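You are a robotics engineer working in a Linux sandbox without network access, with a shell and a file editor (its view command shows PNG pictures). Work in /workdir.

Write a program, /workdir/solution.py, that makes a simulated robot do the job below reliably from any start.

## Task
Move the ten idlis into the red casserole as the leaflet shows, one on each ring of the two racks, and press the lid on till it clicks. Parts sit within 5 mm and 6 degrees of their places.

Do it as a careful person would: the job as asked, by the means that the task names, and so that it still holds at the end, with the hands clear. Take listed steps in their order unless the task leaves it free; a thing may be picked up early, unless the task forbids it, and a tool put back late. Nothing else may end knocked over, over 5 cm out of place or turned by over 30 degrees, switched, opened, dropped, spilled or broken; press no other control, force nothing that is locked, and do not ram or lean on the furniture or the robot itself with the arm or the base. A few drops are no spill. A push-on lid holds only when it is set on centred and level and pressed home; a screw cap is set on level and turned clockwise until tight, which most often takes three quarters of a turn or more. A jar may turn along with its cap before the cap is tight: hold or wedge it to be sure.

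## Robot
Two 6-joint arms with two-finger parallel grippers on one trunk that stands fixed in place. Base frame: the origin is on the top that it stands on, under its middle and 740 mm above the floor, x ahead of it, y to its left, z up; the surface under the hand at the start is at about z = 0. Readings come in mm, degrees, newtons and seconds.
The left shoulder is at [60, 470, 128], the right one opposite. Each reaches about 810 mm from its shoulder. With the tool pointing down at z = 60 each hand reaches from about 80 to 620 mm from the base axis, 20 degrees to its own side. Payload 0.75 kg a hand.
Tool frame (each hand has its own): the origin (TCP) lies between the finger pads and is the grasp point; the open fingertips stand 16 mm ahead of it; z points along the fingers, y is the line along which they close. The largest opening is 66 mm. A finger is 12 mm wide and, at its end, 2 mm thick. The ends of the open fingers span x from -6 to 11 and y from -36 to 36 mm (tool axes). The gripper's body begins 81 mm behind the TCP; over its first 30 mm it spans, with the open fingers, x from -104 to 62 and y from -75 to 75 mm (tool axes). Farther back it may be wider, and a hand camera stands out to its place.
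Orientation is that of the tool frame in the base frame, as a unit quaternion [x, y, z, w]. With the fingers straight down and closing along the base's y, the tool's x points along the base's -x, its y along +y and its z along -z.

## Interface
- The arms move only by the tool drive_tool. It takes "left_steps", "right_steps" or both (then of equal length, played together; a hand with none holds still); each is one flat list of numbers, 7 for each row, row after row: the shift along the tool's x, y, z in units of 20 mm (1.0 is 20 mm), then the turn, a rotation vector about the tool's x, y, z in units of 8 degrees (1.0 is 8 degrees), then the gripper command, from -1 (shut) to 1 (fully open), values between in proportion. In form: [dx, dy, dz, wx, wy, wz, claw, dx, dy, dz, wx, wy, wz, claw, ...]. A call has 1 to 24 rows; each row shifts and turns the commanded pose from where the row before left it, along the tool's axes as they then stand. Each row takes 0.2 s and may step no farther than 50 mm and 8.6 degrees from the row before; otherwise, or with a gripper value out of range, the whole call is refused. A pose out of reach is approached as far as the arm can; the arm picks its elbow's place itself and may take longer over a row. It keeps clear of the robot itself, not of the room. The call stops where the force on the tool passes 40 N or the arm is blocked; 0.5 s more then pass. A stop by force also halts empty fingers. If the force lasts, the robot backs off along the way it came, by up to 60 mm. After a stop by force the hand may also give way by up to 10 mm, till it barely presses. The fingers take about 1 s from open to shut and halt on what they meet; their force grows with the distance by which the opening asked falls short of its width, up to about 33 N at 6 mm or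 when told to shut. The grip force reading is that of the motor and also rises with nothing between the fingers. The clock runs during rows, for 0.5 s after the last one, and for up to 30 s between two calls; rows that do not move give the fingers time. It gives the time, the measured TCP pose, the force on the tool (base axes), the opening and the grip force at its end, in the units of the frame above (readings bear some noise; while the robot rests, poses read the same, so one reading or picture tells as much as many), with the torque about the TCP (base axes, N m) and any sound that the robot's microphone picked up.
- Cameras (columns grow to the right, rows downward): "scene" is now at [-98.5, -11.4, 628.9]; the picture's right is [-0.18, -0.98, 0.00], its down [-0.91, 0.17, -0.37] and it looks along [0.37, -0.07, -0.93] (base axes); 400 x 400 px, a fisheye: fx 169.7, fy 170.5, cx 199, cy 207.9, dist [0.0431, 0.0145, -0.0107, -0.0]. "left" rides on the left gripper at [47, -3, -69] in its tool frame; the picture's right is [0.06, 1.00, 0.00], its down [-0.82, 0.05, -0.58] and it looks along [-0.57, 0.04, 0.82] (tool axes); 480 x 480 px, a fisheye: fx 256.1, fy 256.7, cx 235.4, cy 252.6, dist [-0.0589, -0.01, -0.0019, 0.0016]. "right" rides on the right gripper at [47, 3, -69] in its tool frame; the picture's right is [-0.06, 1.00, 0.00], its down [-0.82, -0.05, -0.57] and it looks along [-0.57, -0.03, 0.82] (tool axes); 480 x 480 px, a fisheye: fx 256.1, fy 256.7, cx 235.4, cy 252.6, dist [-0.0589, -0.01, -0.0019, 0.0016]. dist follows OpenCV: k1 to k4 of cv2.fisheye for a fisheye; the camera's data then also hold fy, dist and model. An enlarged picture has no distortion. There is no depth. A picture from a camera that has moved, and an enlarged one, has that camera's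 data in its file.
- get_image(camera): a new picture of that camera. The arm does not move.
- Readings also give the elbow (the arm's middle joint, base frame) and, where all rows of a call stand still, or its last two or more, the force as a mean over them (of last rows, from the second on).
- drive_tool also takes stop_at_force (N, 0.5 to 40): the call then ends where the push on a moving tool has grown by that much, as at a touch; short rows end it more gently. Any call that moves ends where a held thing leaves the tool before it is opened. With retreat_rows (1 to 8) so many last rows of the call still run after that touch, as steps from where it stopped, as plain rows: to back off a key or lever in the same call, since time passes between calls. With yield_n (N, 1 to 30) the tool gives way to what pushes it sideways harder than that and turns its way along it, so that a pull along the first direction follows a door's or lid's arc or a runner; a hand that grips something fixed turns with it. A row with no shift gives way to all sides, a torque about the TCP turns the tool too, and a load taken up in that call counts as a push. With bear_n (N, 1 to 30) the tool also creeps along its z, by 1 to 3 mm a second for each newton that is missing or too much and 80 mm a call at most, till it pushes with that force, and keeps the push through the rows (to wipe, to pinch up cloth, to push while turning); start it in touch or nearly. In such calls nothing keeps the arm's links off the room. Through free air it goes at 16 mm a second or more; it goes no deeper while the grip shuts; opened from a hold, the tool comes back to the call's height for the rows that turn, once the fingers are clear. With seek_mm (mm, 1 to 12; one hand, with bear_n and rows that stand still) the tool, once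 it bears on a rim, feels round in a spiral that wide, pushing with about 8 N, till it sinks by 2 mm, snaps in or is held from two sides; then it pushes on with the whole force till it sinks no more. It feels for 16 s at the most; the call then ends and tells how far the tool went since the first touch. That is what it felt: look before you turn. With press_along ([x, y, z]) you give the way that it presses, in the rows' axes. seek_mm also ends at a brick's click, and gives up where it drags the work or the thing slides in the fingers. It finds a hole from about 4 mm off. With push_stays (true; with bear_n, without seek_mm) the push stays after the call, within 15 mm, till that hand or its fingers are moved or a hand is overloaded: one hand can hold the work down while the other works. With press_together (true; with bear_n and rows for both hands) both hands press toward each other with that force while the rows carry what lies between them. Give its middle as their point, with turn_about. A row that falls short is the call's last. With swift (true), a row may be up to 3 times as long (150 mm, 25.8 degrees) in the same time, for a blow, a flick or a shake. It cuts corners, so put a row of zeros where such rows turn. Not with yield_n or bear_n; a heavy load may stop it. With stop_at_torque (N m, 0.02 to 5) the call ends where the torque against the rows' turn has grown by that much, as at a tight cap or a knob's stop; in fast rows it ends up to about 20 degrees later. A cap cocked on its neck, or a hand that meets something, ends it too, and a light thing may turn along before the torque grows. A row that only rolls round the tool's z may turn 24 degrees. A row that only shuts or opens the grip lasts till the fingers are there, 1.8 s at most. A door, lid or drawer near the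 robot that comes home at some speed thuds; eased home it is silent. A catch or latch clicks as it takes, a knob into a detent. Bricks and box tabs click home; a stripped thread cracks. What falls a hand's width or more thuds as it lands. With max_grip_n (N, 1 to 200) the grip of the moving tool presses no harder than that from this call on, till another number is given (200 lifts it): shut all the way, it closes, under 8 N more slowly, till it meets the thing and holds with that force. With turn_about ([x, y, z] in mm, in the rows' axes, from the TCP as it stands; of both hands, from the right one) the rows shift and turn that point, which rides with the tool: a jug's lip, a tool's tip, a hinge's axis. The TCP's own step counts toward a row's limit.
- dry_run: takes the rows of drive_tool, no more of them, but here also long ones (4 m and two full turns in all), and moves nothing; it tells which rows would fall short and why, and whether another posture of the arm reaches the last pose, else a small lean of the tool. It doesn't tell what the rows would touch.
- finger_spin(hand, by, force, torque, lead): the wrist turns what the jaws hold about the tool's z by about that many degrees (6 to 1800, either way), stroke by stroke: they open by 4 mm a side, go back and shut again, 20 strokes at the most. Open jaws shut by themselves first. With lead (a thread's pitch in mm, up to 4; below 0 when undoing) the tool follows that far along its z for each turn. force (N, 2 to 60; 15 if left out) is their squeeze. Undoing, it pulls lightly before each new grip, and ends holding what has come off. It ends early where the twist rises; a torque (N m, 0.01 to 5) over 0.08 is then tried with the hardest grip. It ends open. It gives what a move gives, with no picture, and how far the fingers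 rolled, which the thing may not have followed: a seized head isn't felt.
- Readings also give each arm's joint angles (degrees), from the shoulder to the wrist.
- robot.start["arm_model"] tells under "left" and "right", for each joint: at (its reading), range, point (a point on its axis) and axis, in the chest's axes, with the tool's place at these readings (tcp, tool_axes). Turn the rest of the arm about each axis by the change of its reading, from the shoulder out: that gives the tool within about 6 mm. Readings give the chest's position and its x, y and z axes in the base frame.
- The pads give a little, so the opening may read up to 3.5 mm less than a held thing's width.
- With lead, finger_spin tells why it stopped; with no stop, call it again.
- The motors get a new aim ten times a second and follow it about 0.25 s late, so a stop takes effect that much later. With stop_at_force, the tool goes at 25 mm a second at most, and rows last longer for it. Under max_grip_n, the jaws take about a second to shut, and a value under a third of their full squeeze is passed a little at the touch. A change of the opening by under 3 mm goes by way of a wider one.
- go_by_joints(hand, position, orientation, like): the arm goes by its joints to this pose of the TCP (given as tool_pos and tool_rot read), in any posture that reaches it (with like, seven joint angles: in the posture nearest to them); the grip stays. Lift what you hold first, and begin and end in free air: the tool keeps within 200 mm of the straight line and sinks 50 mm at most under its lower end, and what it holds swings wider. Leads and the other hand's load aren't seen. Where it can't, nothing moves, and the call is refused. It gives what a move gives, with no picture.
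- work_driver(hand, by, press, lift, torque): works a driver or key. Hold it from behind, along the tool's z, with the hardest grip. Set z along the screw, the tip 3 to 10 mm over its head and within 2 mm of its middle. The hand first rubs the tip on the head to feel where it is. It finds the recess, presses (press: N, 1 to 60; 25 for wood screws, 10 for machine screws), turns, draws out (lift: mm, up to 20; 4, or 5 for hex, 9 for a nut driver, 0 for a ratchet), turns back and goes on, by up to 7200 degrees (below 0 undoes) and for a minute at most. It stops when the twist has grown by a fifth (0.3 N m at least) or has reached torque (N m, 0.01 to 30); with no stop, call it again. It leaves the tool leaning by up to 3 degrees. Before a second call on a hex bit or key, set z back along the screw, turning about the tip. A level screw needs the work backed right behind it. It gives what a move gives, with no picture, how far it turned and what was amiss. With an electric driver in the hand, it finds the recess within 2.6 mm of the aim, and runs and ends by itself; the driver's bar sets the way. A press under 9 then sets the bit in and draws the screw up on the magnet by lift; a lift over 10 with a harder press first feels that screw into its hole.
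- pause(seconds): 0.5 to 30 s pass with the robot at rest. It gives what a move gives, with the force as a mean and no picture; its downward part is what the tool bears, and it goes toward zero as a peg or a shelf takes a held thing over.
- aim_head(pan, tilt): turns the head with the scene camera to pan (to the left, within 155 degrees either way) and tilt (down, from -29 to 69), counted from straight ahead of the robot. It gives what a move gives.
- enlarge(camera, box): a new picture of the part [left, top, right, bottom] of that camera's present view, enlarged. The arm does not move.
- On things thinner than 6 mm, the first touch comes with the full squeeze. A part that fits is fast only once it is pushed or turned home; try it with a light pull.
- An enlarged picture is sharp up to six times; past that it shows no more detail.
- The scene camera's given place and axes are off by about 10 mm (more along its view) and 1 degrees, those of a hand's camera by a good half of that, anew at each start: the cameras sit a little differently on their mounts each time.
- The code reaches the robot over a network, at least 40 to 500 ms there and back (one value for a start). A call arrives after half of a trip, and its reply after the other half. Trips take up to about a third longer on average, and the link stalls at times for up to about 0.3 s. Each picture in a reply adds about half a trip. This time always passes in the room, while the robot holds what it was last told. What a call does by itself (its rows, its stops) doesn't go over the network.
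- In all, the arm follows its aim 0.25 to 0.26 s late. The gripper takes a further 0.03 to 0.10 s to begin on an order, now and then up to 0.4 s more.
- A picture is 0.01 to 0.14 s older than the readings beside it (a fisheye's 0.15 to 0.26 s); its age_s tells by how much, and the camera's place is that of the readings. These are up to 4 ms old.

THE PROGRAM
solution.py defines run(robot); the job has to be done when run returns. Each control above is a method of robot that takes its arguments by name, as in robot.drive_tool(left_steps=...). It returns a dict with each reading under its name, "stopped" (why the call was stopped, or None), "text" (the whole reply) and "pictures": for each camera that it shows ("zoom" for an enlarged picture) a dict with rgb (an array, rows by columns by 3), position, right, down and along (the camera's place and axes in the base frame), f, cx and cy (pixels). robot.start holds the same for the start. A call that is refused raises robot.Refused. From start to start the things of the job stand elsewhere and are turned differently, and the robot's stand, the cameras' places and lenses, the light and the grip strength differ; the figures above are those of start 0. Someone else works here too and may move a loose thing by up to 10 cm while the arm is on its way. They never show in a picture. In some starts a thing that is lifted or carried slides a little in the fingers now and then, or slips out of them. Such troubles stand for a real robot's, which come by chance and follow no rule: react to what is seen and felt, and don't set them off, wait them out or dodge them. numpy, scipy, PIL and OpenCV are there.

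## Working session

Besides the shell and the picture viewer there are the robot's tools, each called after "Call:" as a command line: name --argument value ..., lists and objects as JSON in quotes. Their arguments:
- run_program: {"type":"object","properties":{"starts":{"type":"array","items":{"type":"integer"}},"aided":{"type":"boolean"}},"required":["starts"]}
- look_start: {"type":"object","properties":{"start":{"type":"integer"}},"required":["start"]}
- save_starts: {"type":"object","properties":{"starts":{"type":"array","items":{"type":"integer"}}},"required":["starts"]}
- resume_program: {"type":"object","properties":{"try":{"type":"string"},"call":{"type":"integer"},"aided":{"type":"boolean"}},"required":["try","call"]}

Start 0 reads:
time: 0.0
left_tool_pos: [315.3, 158.5, 234.8]
left_tool_rot: [0.003, 1.0, 0.005, -0.005]
left_contact_force: [-0.4, 0.3, 0.1]
left_torque: [-0.04, -0.01, 0.0]
left_grip_width: 66.3
left_gripper_force: 0.0
left_joint angles: [50.6, 9.1, 0.0, 77.1, 0.1, 94.7, 50.3]
left_elbow: [125.0, 385.8, 414.8]
right_tool_pos: [334.9, -110.0, 234.7]
right_tool_rot: [-0.002, 1.0, -0.005, -0.004]
right_contact_force: [-0.9, -0.1, 0.0]
right_torque: [0.01, -0.01, 0.0]
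right_grip_width: 66.0
right_gripper_force: 0.0
right_joint angles: [52.6, 20.1, 0.0, 61.4, 0.0, 99.3, 52.3]
right_elbow: [158.5, -344.7, 387.5]
chest position: [0.0, -0.1, 128.1]
chest axes: [[1.0, -0.0002, 0.0], [0.0002, 1.0, 0.0], [0.0, 0.0, 1.0]]
head pan, tilt: [-10.6, 68.0]
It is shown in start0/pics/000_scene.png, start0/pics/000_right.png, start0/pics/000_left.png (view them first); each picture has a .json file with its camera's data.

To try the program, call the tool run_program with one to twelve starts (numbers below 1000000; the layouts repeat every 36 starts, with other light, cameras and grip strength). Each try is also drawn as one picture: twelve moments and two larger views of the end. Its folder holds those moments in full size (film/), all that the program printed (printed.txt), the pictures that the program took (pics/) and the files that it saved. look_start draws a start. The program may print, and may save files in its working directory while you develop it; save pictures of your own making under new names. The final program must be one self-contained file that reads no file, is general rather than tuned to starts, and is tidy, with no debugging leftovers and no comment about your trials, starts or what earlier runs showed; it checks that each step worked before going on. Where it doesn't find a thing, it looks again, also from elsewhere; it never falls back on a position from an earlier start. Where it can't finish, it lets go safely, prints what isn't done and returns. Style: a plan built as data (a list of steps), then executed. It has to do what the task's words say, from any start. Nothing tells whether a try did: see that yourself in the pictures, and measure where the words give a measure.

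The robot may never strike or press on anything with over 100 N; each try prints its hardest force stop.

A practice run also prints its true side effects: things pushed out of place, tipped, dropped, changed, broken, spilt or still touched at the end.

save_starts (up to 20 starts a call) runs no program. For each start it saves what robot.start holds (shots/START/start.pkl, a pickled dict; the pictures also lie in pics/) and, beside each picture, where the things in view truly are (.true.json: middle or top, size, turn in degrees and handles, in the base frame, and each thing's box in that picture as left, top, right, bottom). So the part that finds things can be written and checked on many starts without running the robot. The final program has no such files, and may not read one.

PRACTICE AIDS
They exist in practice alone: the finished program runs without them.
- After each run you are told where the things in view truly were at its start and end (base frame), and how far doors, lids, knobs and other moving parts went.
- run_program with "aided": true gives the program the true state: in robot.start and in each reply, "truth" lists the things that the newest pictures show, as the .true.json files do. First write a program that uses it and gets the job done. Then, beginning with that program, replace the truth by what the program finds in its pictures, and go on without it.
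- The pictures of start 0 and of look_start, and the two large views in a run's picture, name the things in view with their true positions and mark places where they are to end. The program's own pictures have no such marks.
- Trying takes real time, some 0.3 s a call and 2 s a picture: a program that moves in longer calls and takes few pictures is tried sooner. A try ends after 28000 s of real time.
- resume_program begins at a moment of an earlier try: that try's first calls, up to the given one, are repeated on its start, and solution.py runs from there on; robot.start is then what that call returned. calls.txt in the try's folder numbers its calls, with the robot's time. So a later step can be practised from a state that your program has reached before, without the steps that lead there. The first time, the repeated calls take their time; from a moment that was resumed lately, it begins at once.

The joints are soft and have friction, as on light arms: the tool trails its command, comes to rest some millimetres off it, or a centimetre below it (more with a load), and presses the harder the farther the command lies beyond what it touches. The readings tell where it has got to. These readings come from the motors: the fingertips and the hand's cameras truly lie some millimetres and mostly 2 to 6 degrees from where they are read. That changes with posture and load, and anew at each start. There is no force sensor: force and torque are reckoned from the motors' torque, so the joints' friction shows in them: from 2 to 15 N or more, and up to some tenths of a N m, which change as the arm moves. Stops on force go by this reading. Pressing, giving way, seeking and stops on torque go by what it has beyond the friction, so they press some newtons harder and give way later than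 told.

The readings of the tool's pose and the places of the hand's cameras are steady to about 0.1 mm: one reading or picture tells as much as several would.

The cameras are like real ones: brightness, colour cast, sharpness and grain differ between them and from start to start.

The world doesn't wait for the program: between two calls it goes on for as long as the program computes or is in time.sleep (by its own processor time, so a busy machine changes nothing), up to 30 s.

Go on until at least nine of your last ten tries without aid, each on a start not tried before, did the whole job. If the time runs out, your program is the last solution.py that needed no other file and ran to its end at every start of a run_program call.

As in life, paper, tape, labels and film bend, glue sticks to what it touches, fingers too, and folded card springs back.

```bash
cd /workdir; ls -laR . | head -50; cat start0/pics/*.json; nproc; free -g; python3 -c "import cv2, numpy, scipy; print(cv2.__version__, numpy.__version__, scipy.__version__)"
```

```text
.:
total 16
drwxr-xr-x  4 agent agent 4096 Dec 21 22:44 .
drwxr-xr-x 22 root  root  4096 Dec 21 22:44 ..
drwxr-xr-x  2 agent agent 4096 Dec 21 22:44 pics
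drwxr-xr-x  3 agent agent 4096 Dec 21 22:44 start0

./pics:
total 8
drwxr-xr-x 2 agent agent 4096 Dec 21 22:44 .
drwxr-xr-x 4 agent agent 4096 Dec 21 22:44 ..

./start0:
total 12
drwxr-xr-x 3 agent agent 4096 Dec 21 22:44 .
drwxr-xr-x 4 agent agent 4096 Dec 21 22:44 ..
drwxr-xr-x 2 agent agent 4096 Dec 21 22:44 pics

./start0/pics:
total 816
drwxr-xr-x 2 agent agent   4096 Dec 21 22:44 .
drwxr-xr-x 3 agent agent   4096 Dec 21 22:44 ..
-rw-r--r-- 1 agent agent    270 Jan  1  1970 000_left.json
-rw-r--r-- 1 agent agent 291136 Jan  1  1970 000_left.png
-rw-r--r-- 1 agent agent    274 Jan  1  1970 000_right.json
-rw-r--r-- 1 agent agent 307444 Jan  1  1970 000_right.png
-rw-r--r-- 1 agent agent    267 Jan  1  1970 000_scene.json
-rw-r--r-- 1 agent agent 208134 Jan  1  1970 000_scene.png
{"position": [269.1, 155.4, 303.4], "right": [-0.0554, 0.9984, 0.0136], "down": [0.8229, 0.0379, 0.567], "along": [0.5655, 0.0426, -0.8236], "f": 256.1, "cx": 235.4, "cy": 252.6, "fy": 256.7, "dist": [-0.0589, -0.01, -0.0019, 0.0016], "model": "fisheye", "age_s": 0.195}{"position": [288.2, -106.6, 303.4], "right": [0.0555, 0.9984, -0.0093], "down": [0.8212, -0.0404, 0.5693], "along": [0.5679, -0.0391, -0.8221], "f": 256.1, "cx": 235.4, "cy": 252.6, "fy": 256.7, "dist": [-0.0589, -0.01, -0.0019, 0.0016], "model": "fisheye", "age_s": 0.236}{"position": [-98.5, -11.4, 628.9], "right": [-0.1837, -0.983, 0.0], "down": [-0.9115, 0.1703, -0.3744], "along": [0.368, -0.0688, -0.9273], "f": 169.7, "cx": 199.0, "cy": 207.9, "fy": 170.5, "dist": [0.0431, 0.0145, -0.0107, -0.0], "model": "fisheye", "age_s": 0.22}2
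               total        used        free      shared  buff/cache   available
Mem:               3           0           3           0           0           3
Swap:              0           0           0
4.12.0 2.3.5 1.16.1
```

View /workdir/start0/pics/000_scene.png

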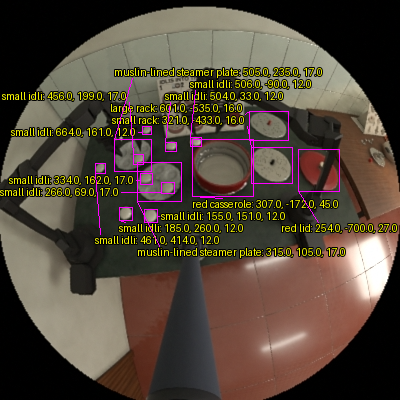

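View /workdir/start0/pics/000_right.png

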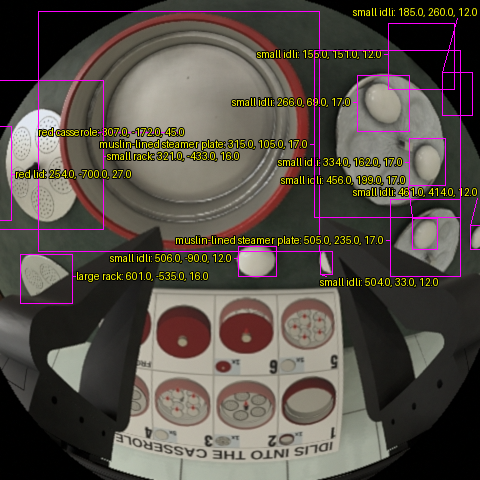

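View /workdir/start0/pics/000_left.png

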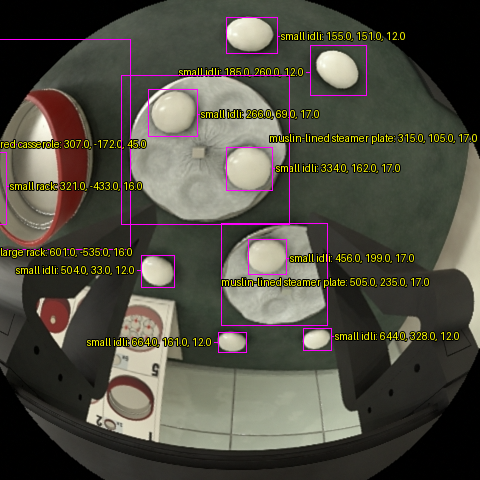

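Call:
save_starts --starts '[0,1,2,3,4,5,6,7,8,9,10,11,12,13,14,15,16,17,18,19]'

```text
shots/0: start.pkl, pics/000_scene.true.json, pics/000_right.true.json, pics/000_left.true.json
shots/1: start.pkl, pics/000_scene.true.json, pics/000_right.true.json, pics/000_left.true.json
shots/2: start.pkl, pics/000_scene.true.json, pics/000_right.true.json, pics/000_left.true.json
shots/3: start.pkl, pics/000_scene.true.json, pics/000_right.true.json, pics/000_left.true.json
shots/4: start.pkl, pics/000_scene.true.json, pics/000_right.true.json, pics/000_left.true.json
shots/5: start.pkl, pics/000_scene.true.json, pics/000_right.true.json, pics/000_left.true.json
shots/6: start.pkl, pics/000_scene.true.json, pics/000_right.true.json, pics/000_left.true.json
shots/7: start.pkl, pics/000_scene.true.json, pics/000_right.true.json, pics/000_left.true.json
shots/8: start.pkl, pics/000_scene.true.json, pics/000_right.true.json, pics/000_left.true.json
shots/9: start.pkl, pics/000_scene.true.json, pics/000_right.true.json, pics/000_left.true.json
shots/10: start.pkl, pics/000_scene.true.json, pics/000_right.true.json, pics/000_left.true.json
shots/11: start.pkl, pics/000_scene.true.json, pics/000_right.true.json, pics/000_left.true.json
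shots/12: start.pkl, pics/000_scene.true.json, pics/000_right.true.json, pics/000_left.true.json
shots/13: start.pkl, pics/000_scene.true.json, pics/000_right.true.json, pics/000_left.true.json
shots/14: start.pkl, pics/000_scene.true.json, pics/000_right.true.json, pics/000_left.true.json
shots/15: start.pkl, pics/000_scene.true.json, pics/000_right.true.json, pics/000_left.true.json
shots/16: start.pkl, pics/000_scene.true.json, pics/000_right.true.json, pics/000_left.true.json
shots/17: start.pkl, pics/000_scene.true.json, pics/000_right.true.json, pics/000_left.true.json
shots/18: start.pkl, pics/000_scene.true.json, pics/000_right.true.json, pics/000_left.true.json
shots/19: start.pkl, pics/000_scene.true.json, pics/000_right.true.json, pics/000_left.true.json
```

Call:
save_starts --starts '[20,21,22,23,24,25,26,27,28,29,30,31,32,33,34,35]'

```text
shots/20: start.pkl, pics/000_scene.true.json, pics/000_right.true.json, pics/000_left.true.json
shots/21: start.pkl, pics/000_scene.true.json, pics/000_right.true.json, pics/000_left.true.json
shots/22: start.pkl, pics/000_scene.true.json, pics/000_right.true.json, pics/000_left.true.json
shots/23: start.pkl, pics/000_scene.true.json, pics/000_right.true.json, pics/000_left.true.json
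shots/24: start.pkl, pics/000_scene.true.json, pics/000_right.true.json, pics/000_left.true.json
shots/25: start.pkl, pics/000_scene.true.json, pics/000_right.true.json, pics/000_left.true.json
shots/26: start.pkl, pics/000_scene.true.json, pics/000_right.true.json, pics/000_left.true.json
shots/27: start.pkl, pics/000_scene.true.json, pics/000_right.true.json, pics/000_left.true.json
shots/28: start.pkl, pics/000_scene.true.json, pics/000_right.true.json, pics/000_left.true.json
shots/29: start.pkl, pics/000_scene.true.json, pics/000_right.true.json, pics/000_left.true.json
shots/30: start.pkl, pics/000_scene.true.json, pics/000_right.true.json, pics/000_left.true.json
shots/31: start.pkl, pics/000_scene.true.json, pics/000_right.true.json, pics/000_left.true.json
shots/32: start.pkl, pics/000_scene.true.json, pics/000_right.true.json, pics/000_left.true.json
shots/33: start.pkl, pics/000_scene.true.json, pics/000_right.true.json, pics/000_left.true.json
shots/34: start.pkl, pics/000_scene.true.json, pics/000_right.true.json, pics/000_left.true.json
shots/35: start.pkl, pics/000_scene.true.json, pics/000_right.true.json, pics/000_left.true.json
```

```bash
cd /workdir; ls shots/0/pics; cat shots/0/pics/000_scene.true.json; echo; python3 -c "
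import pickle
s=pickle.load(open('shots/0/start.pkl','rb'))
for k,v in s.items():
    if k=='pictures':
        for c,p in v.items(): print(c,{a:(b if a!='rgb' else b.shape) for a,b in p.items()})
    else: print(k,':',v)
"
```

```text
000_left.json
000_left.png
000_left.true.json
000_right.json
000_right.png
000_right.true.json
000_scene.json
000_scene.png
000_scene.true.json
{"time_s": 0.0, "things": [{"name": "red casserole", "centre": [307.0, -172.0, 45.0], "size": [244.0, 244.0, 90.0], "yaw": -87.0, "tilt": 0, "foot_top_z": [0.0, 90.0], "box": [192, 139, 253, 196]}, {"name": "small rack", "centre": [321.0, -433.0, 16.0], "size": [202.0, 201.0, 31.0], "yaw": -96.0, "tilt": 0, "foot_top_z": [0.0, 31.0], "box": [251, 147, 292, 183]}, {"name": "small idli", "centre": [664.0, 161.0, 12.0], "size": [53.0, 53.0, 24.0], "yaw": 39.0, "tilt": 0, "foot_top_z": [0.0, 24.0], "box": [142, 126, 151, 134]}, {"name": "small idli", "centre": [334.0, 162.0, 17.0], "size": [53.0, 53.0, 24.0], "yaw": -23.0, "tilt": 0, "foot_top_z": [5.0, 29.0], "box": [140, 173, 152, 184]}, {"name": "small idli", "centre": [155.0, 151.0, 12.0], "size": [53.0, 53.0, 24.0], "yaw": -45.0, "tilt": 0, "foot_top_z": [0.0, 24.0], "box": [144, 209, 157, 222]}, {"name": "small idli", "centre": [266.0, 69.0, 17.0], "size": [53.0, 53.0, 24.0], "yaw": 111.0, "tilt": 0, "foot_top_z": [5.0, 29.0], "box": [161, 182, 174, 193]}, {"name": "small idli", "centre": [185.0, 260.0, 12.0], "size": [53.0, 53.0, 24.0], "yaw": -139.0, "tilt": 0, "foot_top_z": [0.0, 24.0], "box": [119, 207, 132, 220]}, {"name": "large rack", "centre": [601.0, -535.0, 16.0], "size": [220.0, 219.0, 31.0], "yaw": -152.0, "tilt": 0, "foot_top_z": [0.0, 31.0], "box": [249, 111, 288, 140]}, {"name": "small idli", "centre": [504.0, 33.0, 12.0], "size":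 [53.0, 53.0, 24.0], "yaw": 48.0, "tilt": 0, "foot_top_z": [0.0, 24.0], "box": [165, 142, 176, 151]}, {"name": "small idli", "centre": [644.0, 328.0, 12.0], "size": [53.0, 53.0, 24.0], "yaw": 89.0, "tilt": 0, "foot_top_z": [0.0, 24.0]}, {"name": "small idli", "centre": [461.0, 414.0, 12.0], "size": [53.0, 53.0, 24.0], "yaw": 58.0, "tilt": 0, "foot_top_z": [0.0, 24.0], "box": [95, 163, 105, 173]}, {"name": "small idli", "centre": [456.0, 199.0, 17.0], "size": [53.0, 53.0, 24.0], "yaw": 86.0, "tilt": 0, "foot_top_z": [5.0, 29.0], "box": [133, 154, 143, 164]}, {"name": "small idli", "centre": [506.0, -90.0, 12.0], "size": [53.0, 53.0, 24.0], "yaw": 90.0, "tilt": 0, "foot_top_z": [0.0, 24.0], "box": [190, 137, 201, 146]}, {"name": "red lid", "centre": [254.0, -700.0, 27.0], "size": [244.0, 244.0, 54.0], "yaw": 95.0, "tilt": 0, "foot_top_z": [0.0, 54.0], "box": [298, 149, 339, 191]}, {"name": "muslin-lined steamer plate", "centre": [315.0, 105.0, 17.0], "size": [194.0, 194.0, 34.0], "yaw": -90.0, "tilt": 0, "foot_top_z": [0.0, 34.0], "box": [137, 162, 181, 201]}, {"name": "muslin-lined steamer plate", "centre": [505.0, 235.0, 17.0], "size": [194.0, 194.0, 34.0], "yaw": -90.0, "tilt": 0, "foot_top_z": [0.0, 34.0], "box": [114, 139, 151, 171]}]}
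stopped : None
text : time: 0.0
left_tool_pos: [315.3, 158.5, 234.8]
left_tool_rot: [0.003, 1.0, 0.005, -0.005]
left_contact_force: [-0.4, 0.3, 0.1]
left_torque: [-0.04, -0.01, 0.0]
left_grip_width: 66.3
left_gripper_force: 0.0
left_joint angles: [50.6, 9.1, 0.0, 77.1, 0.1, 94.7, 50.3]
left_elbow: [125.0, 385.8, 414.8]
right_tool_pos: [334.9, -110.0, 234.7]
right_tool_rot: [-0.002, 1.0, -0.005, -0.004]
right_contact_force: [-0.9, -0.1, 0.0]
right_torque: [0.01, -0.01, 0.0]
right_grip_width: 66.0
right_gripper_force: 0.0
right_joint angles: [52.6, 20.1, 0.0, 61.4, 0.0, 99.3, 52.3]
right_elbow: [158.5, -344.7, 387.5]
chest position: [0.0, -0.1, 128.1]
chest axes: [[1.0, -0.0002, 0.0], [0.0002, 1.0, 0.0], [0.0, 0.0, 1.0]]
head pan, tilt: [-10.6, 68.0]
time : 0.0
left_tool_pos : [315.3, 158.5, 234.8]
left_tool_rot : [0.003, 1.0, 0.005, -0.005]
left_contact_force : [-0.4, 0.3, 0.1]
left_torque : [-0.04, -0.01, 0.0]
left_grip_width : 66.3
left_gripper_force : 0.0
left_joint angles : [50.6, 9.1, 0.0, 77.1, 0.1, 94.7, 50.3]
left_elbow : [125.0, 385.8, 414.8]
right_tool_pos : [334.9, -110.0, 234.7]
right_tool_rot : [-0.002, 1.0, -0.005, -0.004]
right_contact_force : [-0.9, -0.1, 0.0]
right_torque : [0.01, -0.01, 0.0]
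right_grip_width : 66.0
right_gripper_force : 0.0
right_joint angles : [52.6, 20.1, 0.0, 61.4, 0.0, 99.3, 52.3]
right_elbow : [158.5, -344.7, 387.5]
chest position : [0.0, -0.1, 128.1]
chest axes : [[1.0, -0.0002, 0.0], [0.0002, 1.0, 0.0], [0.0, 0.0, 1.0]]
head pan, tilt : [-10.6, 68.0]
scene {'position': array([-98.5, -11.4, 628.9]), 'right': array([-0.1837, -0.983 ,  0.    ]), 'down': array([-0.9115,  0.1703, -0.3744]), 'along': array([ 0.368 , -0.0688, -0.9273]), 'f': 169.7, 'cx': 199.0, 'cy': 207.9, 'fy': 170.5, 'dist': array([ 0.0431,  0.0145, -0.0107, -0.    ]), 'model': 'fisheye', 'age_s': 0.22, 'rgb': (400, 400, 3)}
right {'position': array([ 288.2, -106.6,  303.4]), 'right': array([ 0.0555,  0.9984, -0.0093]), 'down': array([ 0.8212, -0.0404,  0.5693]), 'along': array([ 0.5679, -0.0391, -0.8221]), 'f': 256.1, 'cx': 235.4, 'cy': 252.6, 'fy': 256.7, 'dist': array([-0.0589, -0.01  , -0.0019,  0.0016]), 'model': 'fisheye', 'age_s': 0.236, 'rgb': (480, 480, 3)}
left {'position': array([269.1, 155.4, 303.4]), 'right': array([-0.0554,  0.9984,  0.0136]), 'down': array([0.8229, 0.0379, 0.567 ]), 'along': array([ 0.5655,  0.0426, -0.8236]), 'f': 256.1, 'cx': 235.4, 'cy': 252.6, 'fy': 256.7, 'dist': array([-0.0589, -0.01  , -0.0019,  0.0016]), 'model': 'fisheye', 'age_s': 0.195, 'rgb': (480, 480, 3)}
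arm_model : {'left': {'at': [50.65, 9.12, 0.0, 77.1, 0.08, 94.68, 50.35], 'range': [[-175.0, 175.0], [-104.0, 70.0], [0.0, 0.0], [2.0, 178.0], [-175.0, 175.0], [-105.0, 126.0], [-175.0, 175.0]], 'point': [[60.0, 470.0, -48.0], [60.0, 470.0, 0.0], [60.0, 470.0, 0.0], [127.4, 387.8, 286.8], [254.0, 233.4, 300.0], [317.3, 156.3, 306.5], [316.1, 157.5, 201.8]], 'axis': [[0.0, 0.0, -1.0], [0.7732, 0.6341, 0.0], [0.0, 0.0, 0.0], [0.7732, 0.6341, 0.0], [-0.6327, 0.7716, -0.0658], [0.7733, 0.634, -0.0015], [0.0111, -0.0113, 0.9999]], 'slides': [False, False, False, False, False, False, False], 'tcp': [315.1, 158.5, 106.8], 'tool_axes': [[-0.9999, 0.0044, 0.0104], [0.0045, 0.9999, 0.0112], [-0.0104, 0.0113, -0.9999]]}, 'right': {'at': [52.62, 20.05, 0.0, 61.39, 0.02, 99.31, 52.34], 'range': [[-175.0, 175.0], [-104.0, 70.0], [0.0, 0.0], [2.0, 178.0], [-175.0, 175.0], [-105.0, 126.0], [-175.0, 175.0]], 'point': [[60.0, -470.0, -48.0], [60.0, -470.0, 0.0], [60.0, -470.0, 0.0], [156.4, -343.8, 261.4], [276.5, -186.6, 291.2], [336.5, -108.1, 306.1], [335.6, -109.1, 201.4]], 'axis': [[0.0, 0.0, 1.0], [-0.7947, 0.607, 0.0], [0.0, 0.0, 0.0], [-0.7947, 0.607, 0.0], [0.6003, 0.7858, 0.1489], [-0.7947, 0.607, 0.0003], [-0.0082, -0.0103, -0.9999]], 'slides': [False, False, False, False, False, False, False], 'tcp': [334.9, -110.1, 106.4], 'tool_axes': [[-1.0, -0.0042, 0.0074], [-0.0043, 0.9999, -0.0102], [-0.0074, -0.0103, -0.9999]]}}
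```

```bash
cd /workdir; mkdir -p tmp; python3 -c "
import cv2,numpy as np
for g in range(3):
    ims=[cv2.imread(f'shots/{i}/pics/000_scene.png')[40:280,20:380] for i in range(g*12,g*12+12)]
    ims=[cv2.resize(i,None,fx=1.5,fy=1.5,interpolation=cv2.INTER_CUBIC) for i in ims]
    cv2.imwrite(f'tmp/sc{g}.png',np.vstack([np.hstack(ims[r*3:r*3+3]) for r in range(4)]))
"
```

```text
(no output)
```

View /workdir/tmp/sc0.png

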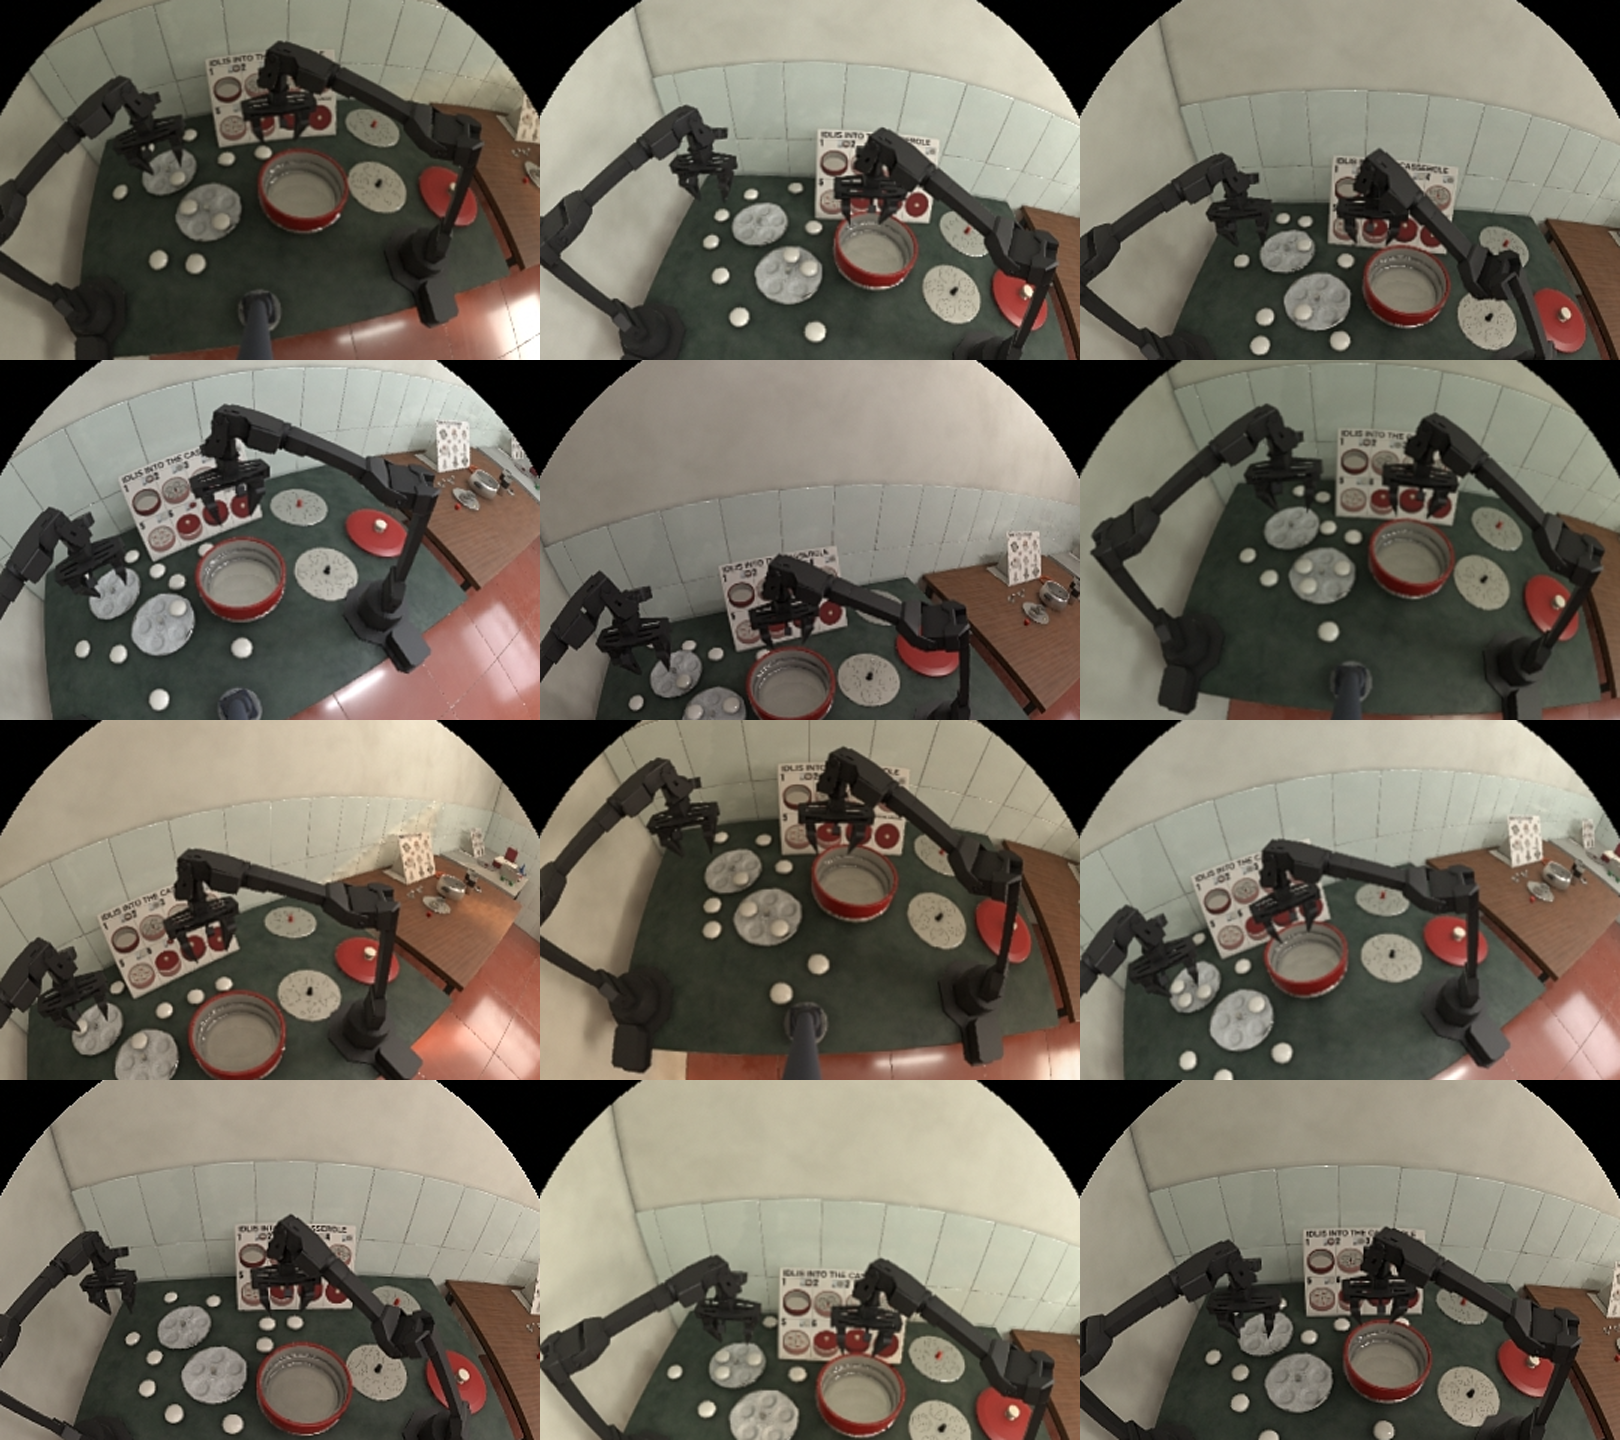

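```bash
cd /workdir; cat > tmp/tab.py <<'E'
import json,pickle,numpy as np
import glob
allp=[]
for i in range(36):
    th={}
    L=[]
    for c in ['scene','left','right']:
        for t in json.load(open(f'shots/{i}/pics/000_{c}.true.json'))['things']:
            key=(t['name'],tuple(t['centre']))
            th[key]=t
    s=pickle.load(open(f'shots/{i}/start.pkl','rb'))
    out=f'{i:2d} '
    for n in ['red casserole','small rack','large rack','red lid','muslin-lined steamer plate']:
        for k,t in th.items():
            if k[0]==n: out+=f"{n[:7]}({t['centre'][0]:.0f},{t['centre'][1]:.0f},y{t['yaw']:.0f}) "
    idl=[t for k,t in th.items() if 'idli' in k[0]]
    others=set(k[0] for k in th)-{'red casserole','small rack','large rack','red lid','muslin-lined steamer plate','small idli'}
    print(out,len(idl),others, s['head pan, tilt'], s['chest position'])
    print('     ',[tuple(int(v) for v in t['centre']) for t in idl], set(tuple(t['size']) for t in idl))
    allp+= [t['centre'] for t in idl]
a=np.array(allp); print(a.min(0),a.max(0))
E
python3 tmp/tab.py
```

```text
 0 red cas(307,-172,y-87) small r(321,-433,y-96) large r(601,-535,y-152) red lid(254,-700,y95) muslin-(315,105,y-90) muslin-(505,235,y-90)  10 set() [-10.6, 68.0] [0.0, -0.1, 128.1]
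      [(664, 161, 12), (334, 162, 17), (155, 151, 12), (266, 69, 17), (185, 260, 12), (504, 33, 12), (644, 328, 12), (461, 414, 12), (456, 199, 17), (506, -90, 12)] {(53.0, 53.0, 24.0)}
 1 red cas(399,-145,y-86) small r(291,-401,y-86) large r(551,-527,y-93) red lid(281,-677,y-103) muslin-(315,105,y-90) muslin-(505,235,y-90)  10 set() [5.1, 54.0] [0.1, -0.1, 128.2]
      [(376, 105, 17), (529, 384, 12), (144, 11, 12), (161, 219, 12), (334, 47, 17), (647, 302, 12), (406, 383, 12), (281, 310, 12), (498, 47, 12), (699, 134, 12)] {(53.0, 53.0, 24.0)}
 2 red cas(350,-150,y-90) small r(260,-413,y165) large r(575,-594,y-132) red lid(239,-695,y-3) muslin-(315,105,y-90) muslin-(505,235,y-90)  10 set() [2.0, 47.8] [0.1, 0.1, 128.0]
      [(103, -18, 12), (157, 245, 12), (266, 141, 17), (189, 31, 12), (465, 29, 12), (669, 286, 12), (445, 387, 12), (245, 250, 12), (653, 194, 12), (524, 177, 17)] {(53.0, 53.0, 24.0)}
 3 red cas(317,-154,y-88) small r(249,-410,y-98) large r(562,-500,y-92) red lid(316,-692,y-87) muslin-(315,105,y-90) muslin-(505,235,y-90)  10 set() [-27.9, 62.2] [0.1, -0.0, 128.0]
      [(427, 22, 12), (503, -105, 12), (110, 181, 12), (143, -72, 12), (334, 47, 17), (621, 145, 12), (624, 338, 12), (281, 259, 12), (353, 379, 12), (505, 71, 12)] {(53.0, 53.0, 24.0)}
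 4 red cas(327,-87,y-88) small r(314,-337,y-1) large r(622,-540,y-90) red lid(346,-598,y-179) muslin-(315,155,y-90)  10 {'leaflet'} [-17.1, 41.4] [-0.0, 0.0, 127.9]
      [(496, -32, 12), (334, 212, 17), (166, 179, 12), (297, 318, 12), (334, 97, 17), (674, 393, 12), (550, 134, 12), (406, 423, 12), (456, 249, 17), (615, 237, 14)] {(53.0, 53.0, 24.0)}
 5 red cas(365,-154,y-92) small r(335,-406,y-89) large r(593,-534,y74) red lid(261,-676,y-76) muslin-(315,105,y-90) muslin-(505,235,y-90)  10 set() [3.2, 64.5] [0.1, -0.0, 128.0]
      [(291, 265, 12), (334, 162, 17), (266, 141, 17), (134, 68, 12), (334, 47, 17), (463, 20, 12), (660, 145, 12), (375, 361, 12), (697, 240, 12), (501, 107, 12)] {(53.0, 53.0, 24.0)}
 6 red cas(225,-152,y82) small r(260,-425,y-91) large r(605,-603,y-12) red lid(256,-702,y70) muslin-(315,105,y-90) muslin-(505,235,y-90)  10 set() [-31.8, 47.7] [-0.0, -0.1, 128.1]
      [(376, 105, 17), (95, 60, 12), (444, -1, 12), (437, -210, 12), (148, 169, 12), (527, 289, 17), (705, 252, 12), (239, 258, 12), (635, 131, 12), (440, -109, 12)] {(53.0, 53.0, 24.0)}
 7 red cas(403,-148,y-174) small r(305,-416,y9) large r(608,-525,y91) red lid(275,-678,y-85) muslin-(315,105,y-90) muslin-(505,235,y-90)  10 set() [-1.5, 68.8] [0.1, -0.1, 128.0]
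      [(274, 268, 12), (334, 162, 17), (81, 60, 12), (266, 69, 17), (157, -35, 12), (361, 281, 12), (683, 309, 12), (502, 62, 12), (456, 199, 17), (644, 140, 12)] {(53.0, 53.0, 24.0)}
 8 red cas(399,-146,y-94) small r(315,-405,y-90) large r(592,-545,y-162) red lid(268,-658,y-83) muslin-(315,105,y-90) muslin-(505,235,y-90)  10 set() [-27.2, 54.7] [-0.1, -0.0, 128.0]
      [(498, 53, 12), (161, 200, 12), (167, 26, 12), (253, 292, 12), (334, 47, 17), (697, 299, 12), (524, 292, 17), (456, 270, 17), (456, 199, 17), (723, 196, 12)] {(53.0, 53.0, 24.0)}
 9 red cas(239,-97,y90) small r(307,-343,y-85) large r(602,-521,y-9) red lid(238,-628,y0) muslin-(505,285,y-90) muslin-(315,155,y-90)  10 set() [-1.2, 49.8] [0.1, 0.2, 127.9]
      [(414, 3, 12), (260, 357, 12), (157, 92, 12), (183, 257, 12), (506, -101, 12), (657, 370, 12), (452, 469, 12), (372, 360, 12), (503, -7, 12), (623, 191, 12)] {(53.0, 53.0, 24.0)}
10 red cas(343,-113,y-89) small r(251,-363,y-95) large r(539,-426,y-85) red lid(276,-621,y-90) muslin-(265,155,y-90) muslin-(455,285,y-90)  10 set() [3.8, 43.7] [-0.1, -0.0, 127.9]
      [(269, 332, 12), (113, 94, 12), (71, 233, 12), (78, -93, 12), (430, 76, 12), (391, 500, 12), (474, 342, 17), (406, 320, 17), (672, 209, 12), (474, 227, 17)] {(53.0, 53.0, 24.0)}
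11 red cas(350,-150,y-90) small r(238,-397,y-91) large r(633,-516,y-4) red lid(312,-665,y-96) muslin-(315,105,y-90) muslin-(505,235,y-90)  10 set() [-4.3, 48.8] [-0.1, -0.0, 128.0]
      [(154, -122, 12), (241, 271, 12), (137, 174, 12), (476, 81, 12), (525, -234, 12), (343, 289, 12), (618, 381, 12), (402, 400, 12), (642, 203, 12), (527, -27, 12)] {(53.0, 53.0, 24.0)}
12 red cas(396,-145,y3) small r(280,-406,y-92) large r(614,-548,y155) red lid(227,-666,y-92) muslin-(315,105,y-90) muslin-(505,235,y-90)  10 set() [-11.2, 68.1] [0.0, 0.0, 127.9]
      [(323, 311, 12), (109, 95, 12), (263, 73, 18), (473, 37, 12), (215, -191, 12), (701, 134, 12), (633, 392, 12), (456, 270, 17), (456, 199, 17), (393, 419, 12)] {(53.0, 53.0, 24.0)}
13 red cas(350,-50,y-90) small r(172,-291,y2) large r(634,-413,y84) red lid(323,-578,y-89) muslin-(315,205,y-90)  10 {'leaflet'} [2.7, 57.7] [0.2, -0.1, 127.9]
      [(375, 205, 17), (454, 166, 12), (182, 367, 12), (97, 298, 12), (135, 61, 12), (492, 526, 12), (607, 223, 12), (456, 371, 17), (456, 299, 17), (712, 244, 12)] {(53.0, 53.0, 24.0)}
14 red cas(350,-150,y-90) small r(292,-399,y-88) large r(647,-577,y98) red lid(286,-693,y-143) muslin-(315,105,y-90) muslin-(505,235,y-90)  10 set() [-20.1, 54.1] [0.1, -0.1, 127.9]
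      [(100, 120, 12), (156, 21, 12), (244, 274, 12), (424, 27, 12), (170, -214, 12), (660, 113, 12), (296, 374, 12), (518, 65, 12), (686, 284, 12), (567, 372, 12)] {(53.0, 53.0, 24.0)}
15 red cas(366,-139,y3) small r(329,-391,y-91) large r(605,-525,y53) red lid(260,-679,y-19) muslin-(315,105,y-90) muslin-(505,235,y-90)  10 set() [-5.4, 47.2] [0.1, -0.1, 128.1]
      [(376, 105, 17), (126, 135, 12), (266, 141, 17), (143, -35, 12), (334, 47, 17), (661, 146, 12), (489, 67, 12), (546, 384, 12), (343, 298, 12), (664, 267, 12)] {(53.0, 53.0, 24.0)}
16 red cas(336,-153,y-91) small r(337,-418,y-93) large r(571,-546,y90) red lid(276,-683,y-81) muslin-(315,105,y-90) muslin-(505,235,y-90)  10 set() [-22.3, 52.4] [0.2, 0.1, 127.8]
      [(376, 105, 17), (295, 256, 12), (92, 74, 12), (136, -14, 12), (334, 47, 17), (666, 145, 12), (514, -41, 12), (382, 393, 12), (456, 199, 17), (677, 245, 12)] {(53.0, 53.0, 24.0)}
17 red cas(350,-50,y-90) small r(139,-299,y-172) large r(426,-307,y-93) red lid(433,-606,y149) muslin-(315,205,y-90) muslin-(505,335,y-90)  10 set() [-5.9, 52.1] [-0.2, 0.1, 127.9]
      [(186, 57, 12), (289, 395, 12), (195, 317, 12), (144, -131, 12), (86, 106, 12), (394, 491, 12), (693, 445, 12), (715, 241, 12), (468, 156, 12), (524, 277, 17)] {(53.0, 53.0, 24.0)}
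18 red cas(362,-159,y-93) small r(289,-427,y-89) large r(596,-517,y-90) red lid(232,-684,y87) muslin-(315,105,y-90) muslin-(505,235,y-90)  10 set() [-24.9, 56.2] [0.0, -0.1, 127.8]
      [(376, 105, 17), (456, 38, 12), (128, -85, 12), (109, 139, 12), (220, 251, 12), (681, 124, 12), (545, 374, 12), (456, 270, 17), (279, 354, 12), (691, 235, 12)] {(53.0, 53.0, 24.0)}
19 red cas(346,-59,y-91) small r(83,-252,y-168) large r(592,-421,y-92) red lid(272,-577,y-97) muslin-(315,205,y-90) muslin-(505,335,y-90)  10 set() [-19.6, 64.9] [0.0, -0.1, 127.9]
      [(501, 190, 12), (334, 262, 17), (154, 291, 12), (152, 164, 12), (334, 147, 17), (517, 111, 12), (671, 235, 12), (545, 449, 14), (273, 352, 12), (631, 384, 12)] {(53.0, 53.0, 24.0)}
20 red cas(261,-152,y-91) small r(321,-409,y-96) large r(609,-507,y-101) red lid(281,-681,y-87) muslin-(315,105,y-90) muslin-(505,235,y-90)  10 set() [-11.3, 54.9] [0.1, -0.1, 128.1]
      [(238, 254, 12), (124, 40, 12), (266, 141, 17), (232, 18, 14), (334, 47, 17), (728, 213, 12), (524, 292, 17), (354, 301, 12), (571, 411, 12), (491, -38, 12)] {(53.0, 53.0, 24.0)}
21 red cas(346,-101,y-93) small r(339,-371,y-88) large r(603,-424,y5) red lid(275,-642,y90) muslin-(315,155,y-90) muslin-(505,285,y-90)  10 set() [-19.2, 49.0] [-0.1, -0.0, 128.0]
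      [(376, 155, 17), (334, 212, 17), (140, 306, 12), (145, 81, 12), (424, 81, 12), (506, 84, 12), (335, 308, 12), (479, 402, 14), (456, 249, 17), (682, 329, 12)] {(53.0, 53.0, 24.0)}
22 red cas(366,-145,y-91) small r(281,-395,y84) large r(620,-581,y-102) red lid(306,-683,y3) muslin-(315,105,y-90)  10 {'leaflet'} [-16.6, 44.6] [-0.0, 0.1, 128.1]
      [(376, 105, 17), (334, 162, 17), (164, 158, 12), (266, 69, 17), (108, -2, 12), (224, 314, 12), (714, 298, 12), (529, 81, 12), (627, 129, 12), (387, 328, 12)] {(53.0, 53.0, 24.0)}
23 red cas(379,-38,y-93) small r(328,-314,y-88) large r(598,-385,y-106) red lid(273,-588,y-84) muslin-(315,205,y-90) muslin-(505,335,y-90)  10 set() [-20.4, 63.8] [-0.0, 0.1, 128.1]
      [(375, 205, 17), (196, 334, 12), (88, 131, 12), (266, 169, 17), (98, -3, 12), (658, 300, 12), (295, 380, 12), (343, 476, 12), (482, 154, 12), (387, 350, 14)] {(53.0, 53.0, 24.0)}
24 red cas(350,-150,y-90) small r(268,-391,y-179) large r(632,-522,y76) red lid(296,-671,y-77) muslin-(315,105,y-90) muslin-(505,235,y-90)  10 set() [0.0, 56.1] [0.1, -0.2, 128.1]
      [(376, 105, 17), (326, 293, 12), (194, 220, 12), (148, 54, 12), (129, -64, 12), (666, 222, 12), (469, 55, 12), (685, 340, 12), (488, 404, 12), (652, 136, 12)] {(53.0, 53.0, 24.0)}
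25 red cas(372,-140,y-85) small r(260,-440,y100) large r(557,-541,y168) red lid(236,-712,y-87) muslin-(315,105,y-90) muslin-(505,235,y-90)  10 set() [-5.2, 50.0] [-0.0, -0.1, 128.0]
      [(116, 76, 12), (483, 85, 12), (157, 223, 12), (266, 69, 17), (147, -228, 12), (653, 189, 12), (462, 401, 12), (456, 270, 17), (256, 290, 12), (524, 177, 17)] {(53.0, 53.0, 24.0)}
26 red cas(350,-150,y-90) small r(264,-420,y173) large r(636,-455,y175) red lid(268,-717,y74) muslin-(315,105,y-90) muslin-(505,235,y-90)  10 set() [-25.8, 68.8] [-0.2, 0.1, 127.9]
      [(375, 105, 17), (172, 205, 12), (471, 50, 12), (133, 27, 12), (335, 223, 14), (674, 167, 12), (422, 424, 12), (456, 271, 17), (456, 199, 17), (660, 328, 12)] {(53.0, 53.0, 24.0)}
27 red cas(350,-150,y-90) small r(330,-400,y-91) large r(602,-543,y-58) red lid(248,-672,y-81) muslin-(315,105,y-90)  10 {'leaflet'} [-4.4, 60.6] [0.1, 0.1, 128.1]
      [(494, 39, 12), (334, 162, 17), (111, 146, 12), (165, -137, 12), (521, -98, 12), (652, 294, 12), (293, 404, 12), (707, 161, 12), (201, 258, 12), (589, 377, 12)] {(53.0, 53.0, 24.0)}
28 red cas(363,-43,y-85) small r(336,-304,y-94) large r(602,-468,y-21) red lid(258,-550,y-90) muslin-(315,205,y-90) muslin-(505,335,y-90)  10 set() [-21.1, 58.4] [-0.0, 0.1, 127.9]
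      [(280, 355, 12), (334, 262, 17), (96, 178, 12), (117, -14, 12), (334, 147, 17), (646, 386, 12), (513, 153, 12), (405, 495, 12), (456, 299, 17), (694, 238, 12)] {(53.0, 53.0, 24.0)}
29 red cas(374,-150,y-92) small r(281,-418,y-86) large r(609,-539,y15) red lid(287,-724,y-105) muslin-(315,105,y-90) muslin-(505,235,y-90)  10 set() [-5.9, 58.8] [0.1, -0.2, 128.0]
      [(376, 105, 17), (117, -116, 12), (354, 247, 12), (444, 25, 12), (138, 116, 12), (643, 130, 12), (394, 350, 12), (703, 234, 12), (483, 108, 12), (556, 397, 12)] {(53.0, 53.0, 24.0)}
30 red cas(376,-151,y-89) small r(236,-437,y-172) large r(580,-551,y-4) red lid(264,-745,y-79) muslin-(315,105,y-90) muslin-(505,235,y-90)  10 set() [-25.4, 68.8] [-0.1, 0.2, 127.8]
      [(199, -118, 12), (98, 176, 12), (70, -92, 12), (284, 285, 12), (104, 3, 12), (565, 98, 12), (408, 400, 12), (707, 258, 12), (364, 312, 12), (458, 37, 12)] {(53.0, 53.0, 24.0)}
31 red cas(368,-40,y-85) small r(221,-311,y-81) large r(608,-438,y-142) red lid(304,-585,y89) muslin-(315,205,y-90) muslin-(505,335,y-90)  10 set() [9.3, 51.5] [0.0, 0.0, 128.0]
      [(90, 180, 12), (347, 351, 12), (329, 148, 17), (155, 49, 12), (458, 147, 12), (729, 351, 12), (663, 253, 12), (531, 138, 12), (491, 512, 12), (561, 330, 18)] {(53.0, 53.0, 24.0)}
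32 red cas(375,-139,y-90) small r(340,-435,y-88) large r(603,-602,y-22) red lid(233,-687,y-84) muslin-(315,105,y-90)  10 {'leaflet'} [-13.0, 68.4] [0.2, 0.0, 127.9]
      [(674, 144, 12), (133, -75, 12), (300, 254, 12), (170, 12, 12), (334, 47, 17), (652, 295, 12), (533, 369, 12), (369, 352, 12), (456, 199, 17), (490, 68, 12)] {(53.0, 53.0, 24.0)}
33 red cas(350,-150,y-90) small r(288,-389,y-1) large r(556,-537,y-76) red lid(279,-668,y-92) muslin-(315,105,y-90) muslin-(505,235,y-90)  10 set() [-10.8, 68.8] [-0.0, -0.1, 127.9]
      [(683, 129, 12), (153, -10, 12), (175, 206, 12), (316, 311, 12), (469, 23, 12), (566, 235, 17), (494, 384, 12), (557, 105, 12), (456, 199, 17), (717, 248, 12)] {(53.0, 53.0, 24.0)}
34 red cas(350,-150,y-90) small r(321,-415,y-91) large r(601,-562,y-156) red lid(189,-682,y-175) muslin-(315,105,y-90) muslin-(505,235,y-90)  10 set() [-5.1, 68.8] [-0.1, 0.2, 128.0]
      [(141, -93, 12), (475, 33, 12), (132, 214, 12), (157, -16, 12), (278, 305, 12), (717, 249, 12), (541, 383, 12), (664, 149, 12), (456, 199, 17), (524, 177, 17)] {(53.0, 53.0, 24.0)}
35 red cas(357,-100,y-90) small r(330,-342,y-90) large r(592,-556,y16) red lid(246,-594,y-92) muslin-(315,155,y-90) muslin-(505,285,y-90)  10 set() [-7.0, 52.9] [0.1, 0.0, 128.0]
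      [(278, 298, 12), (334, 212, 17), (177, -10, 12), (106, 122, 12), (411, 82, 14), (475, 447, 12), (688, 209, 12), (456, 320, 17), (649, 405, 12), (524, 227, 17)] {(53.0, 53.0, 24.0)}
[  70. -234.   12.] [729. 526.  18.]
```

Call:
look_start --start 1

```text
time: 0.0
left_tool_pos: [345.4, 277.7, 271.4]
left_tool_rot: [0.002, 1.0, 0.005, -0.006]
left_contact_force: [0.1, -0.3, -0.3]
left_torque: [-0.01, 0.0, 0.02]
left_grip_width: 66.0
left_gripper_force: 0.1
left_joint angles: [34.0, -1.8, 0.0, 83.8, -0.1, 98.9, 33.8]
left_elbow: [103.4, 443.0, 432.6]
right_tool_pos: [341.2, -87.5, 233.7]
right_tool_rot: [-0.003, 1.0, -0.007, -0.005]
right_contact_force: [0.1, 0.5, -0.5]
right_torque: [0.01, 0.02, 0.04]
right_grip_width: 66.0
right_gripper_force: 0.1
right_joint angles: [53.7, 25.9, 0.0, 52.2, 0.0, 102.8, 53.4]
right_elbow: [171.1, -322.8, 372.4]
chest position: [0.1, -0.1, 128.2]
chest axes: [[1.0, -0.0002, 0.0], [0.0002, 1.0, 0.0], [0.0, 0.0, 1.0]]
head pan, tilt: [5.1, 54.0]
pictures: runs/003_start1/pics/000_scene.png, runs/003_start1/pics/000_right.png, runs/003_start1/pics/000_left.png
```

```bash
cd /workdir; cat > solution.py <<'E'
import numpy as np
from scipy.spatial.transform import Rotation as R

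def pose(r, h):
    return np.array(r[h+'_tool_pos'],float), R.from_quat(r[h+'_tool_rot'])

def rows(p0,R0,p1,R1,grip,step=40,ang=8):
    n=int(max(1,np.ceil(np.linalg.norm(p1-p0)/step),np.ceil(np.degrees((R0.inv()*R1).magnitude())/ang)))
    w=(R0.inv()*R1).as_rotvec()/n
    out=[];Rc=R0
    for i in range(n):
        out+=list(Rc.inv().apply((p1-p0)/n)/20)+list(np.degrees(w)/8)+[grip]
        Rc=Rc*R.from_rotvec(w)
    return [float(v) for v in out]

def run(robot):
    r=robot.start
    print(list(r.keys()))
    D=R.from_quat([0,1,0,0])
    p,Q=pose(r,'right')
    r=robot.drive_tool(right_steps=rows(p,Q,np.array([330,-480,280.]),D,1))
    print(r['text']); print(r.keys(), r['pictures'].keys())
    p,Q=pose(r,'left')
    r=robot.drive_tool(left_steps=rows(p,Q,np.array([250,520,280.]),D,1))
    print(r['text'])
    r=robot.aim_head(pan=0,tilt=40)
    print(r['text'])
    r=robot.get_image(camera='scene')
    print(r['text'])
    def zoom(P,half):
        pic=robot.get_image(camera='scene')['pictures']['scene']
        d=np.array(P)-pic['position']; x,y,z=d@pic['right'],d@pic['down'],d@pic['along']
        th=np.arctan2(np.hypot(x,y),z); k=pic['dist']; td=th*(1+k[0]*th**2+k[1]*th**4+k[2]*th**6+k[3]*th**8)
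        u=pic['cx']+pic['f']*td*x/np.hypot(x,y); v=pic['cy']+pic['fy']*td*y/np.hypot(x,y)
        r=robot.enlarge(camera='scene',box=[int(u-half),int(v-half),int(u+half),int(v+half)])
        print(r['text'], {k:(v if k!='rgb' else v.shape) for k,v in r['pictures']['zoom'].items()})
    zoom([640,-170,130],50)
    zoom([640,-70,200],25)
    zoom([640,-270,200],25)
    zoom([640,-70,70],25)
    zoom([640,-270,70],25)
    zoom([307,-172,45],45)
    zoom([321,-433,16],30)
    zoom([601,-535,16],30)
    zoom([254,-700,16],30)
    zoom([315,105,16],30)
E
```

```text
(no output)
```

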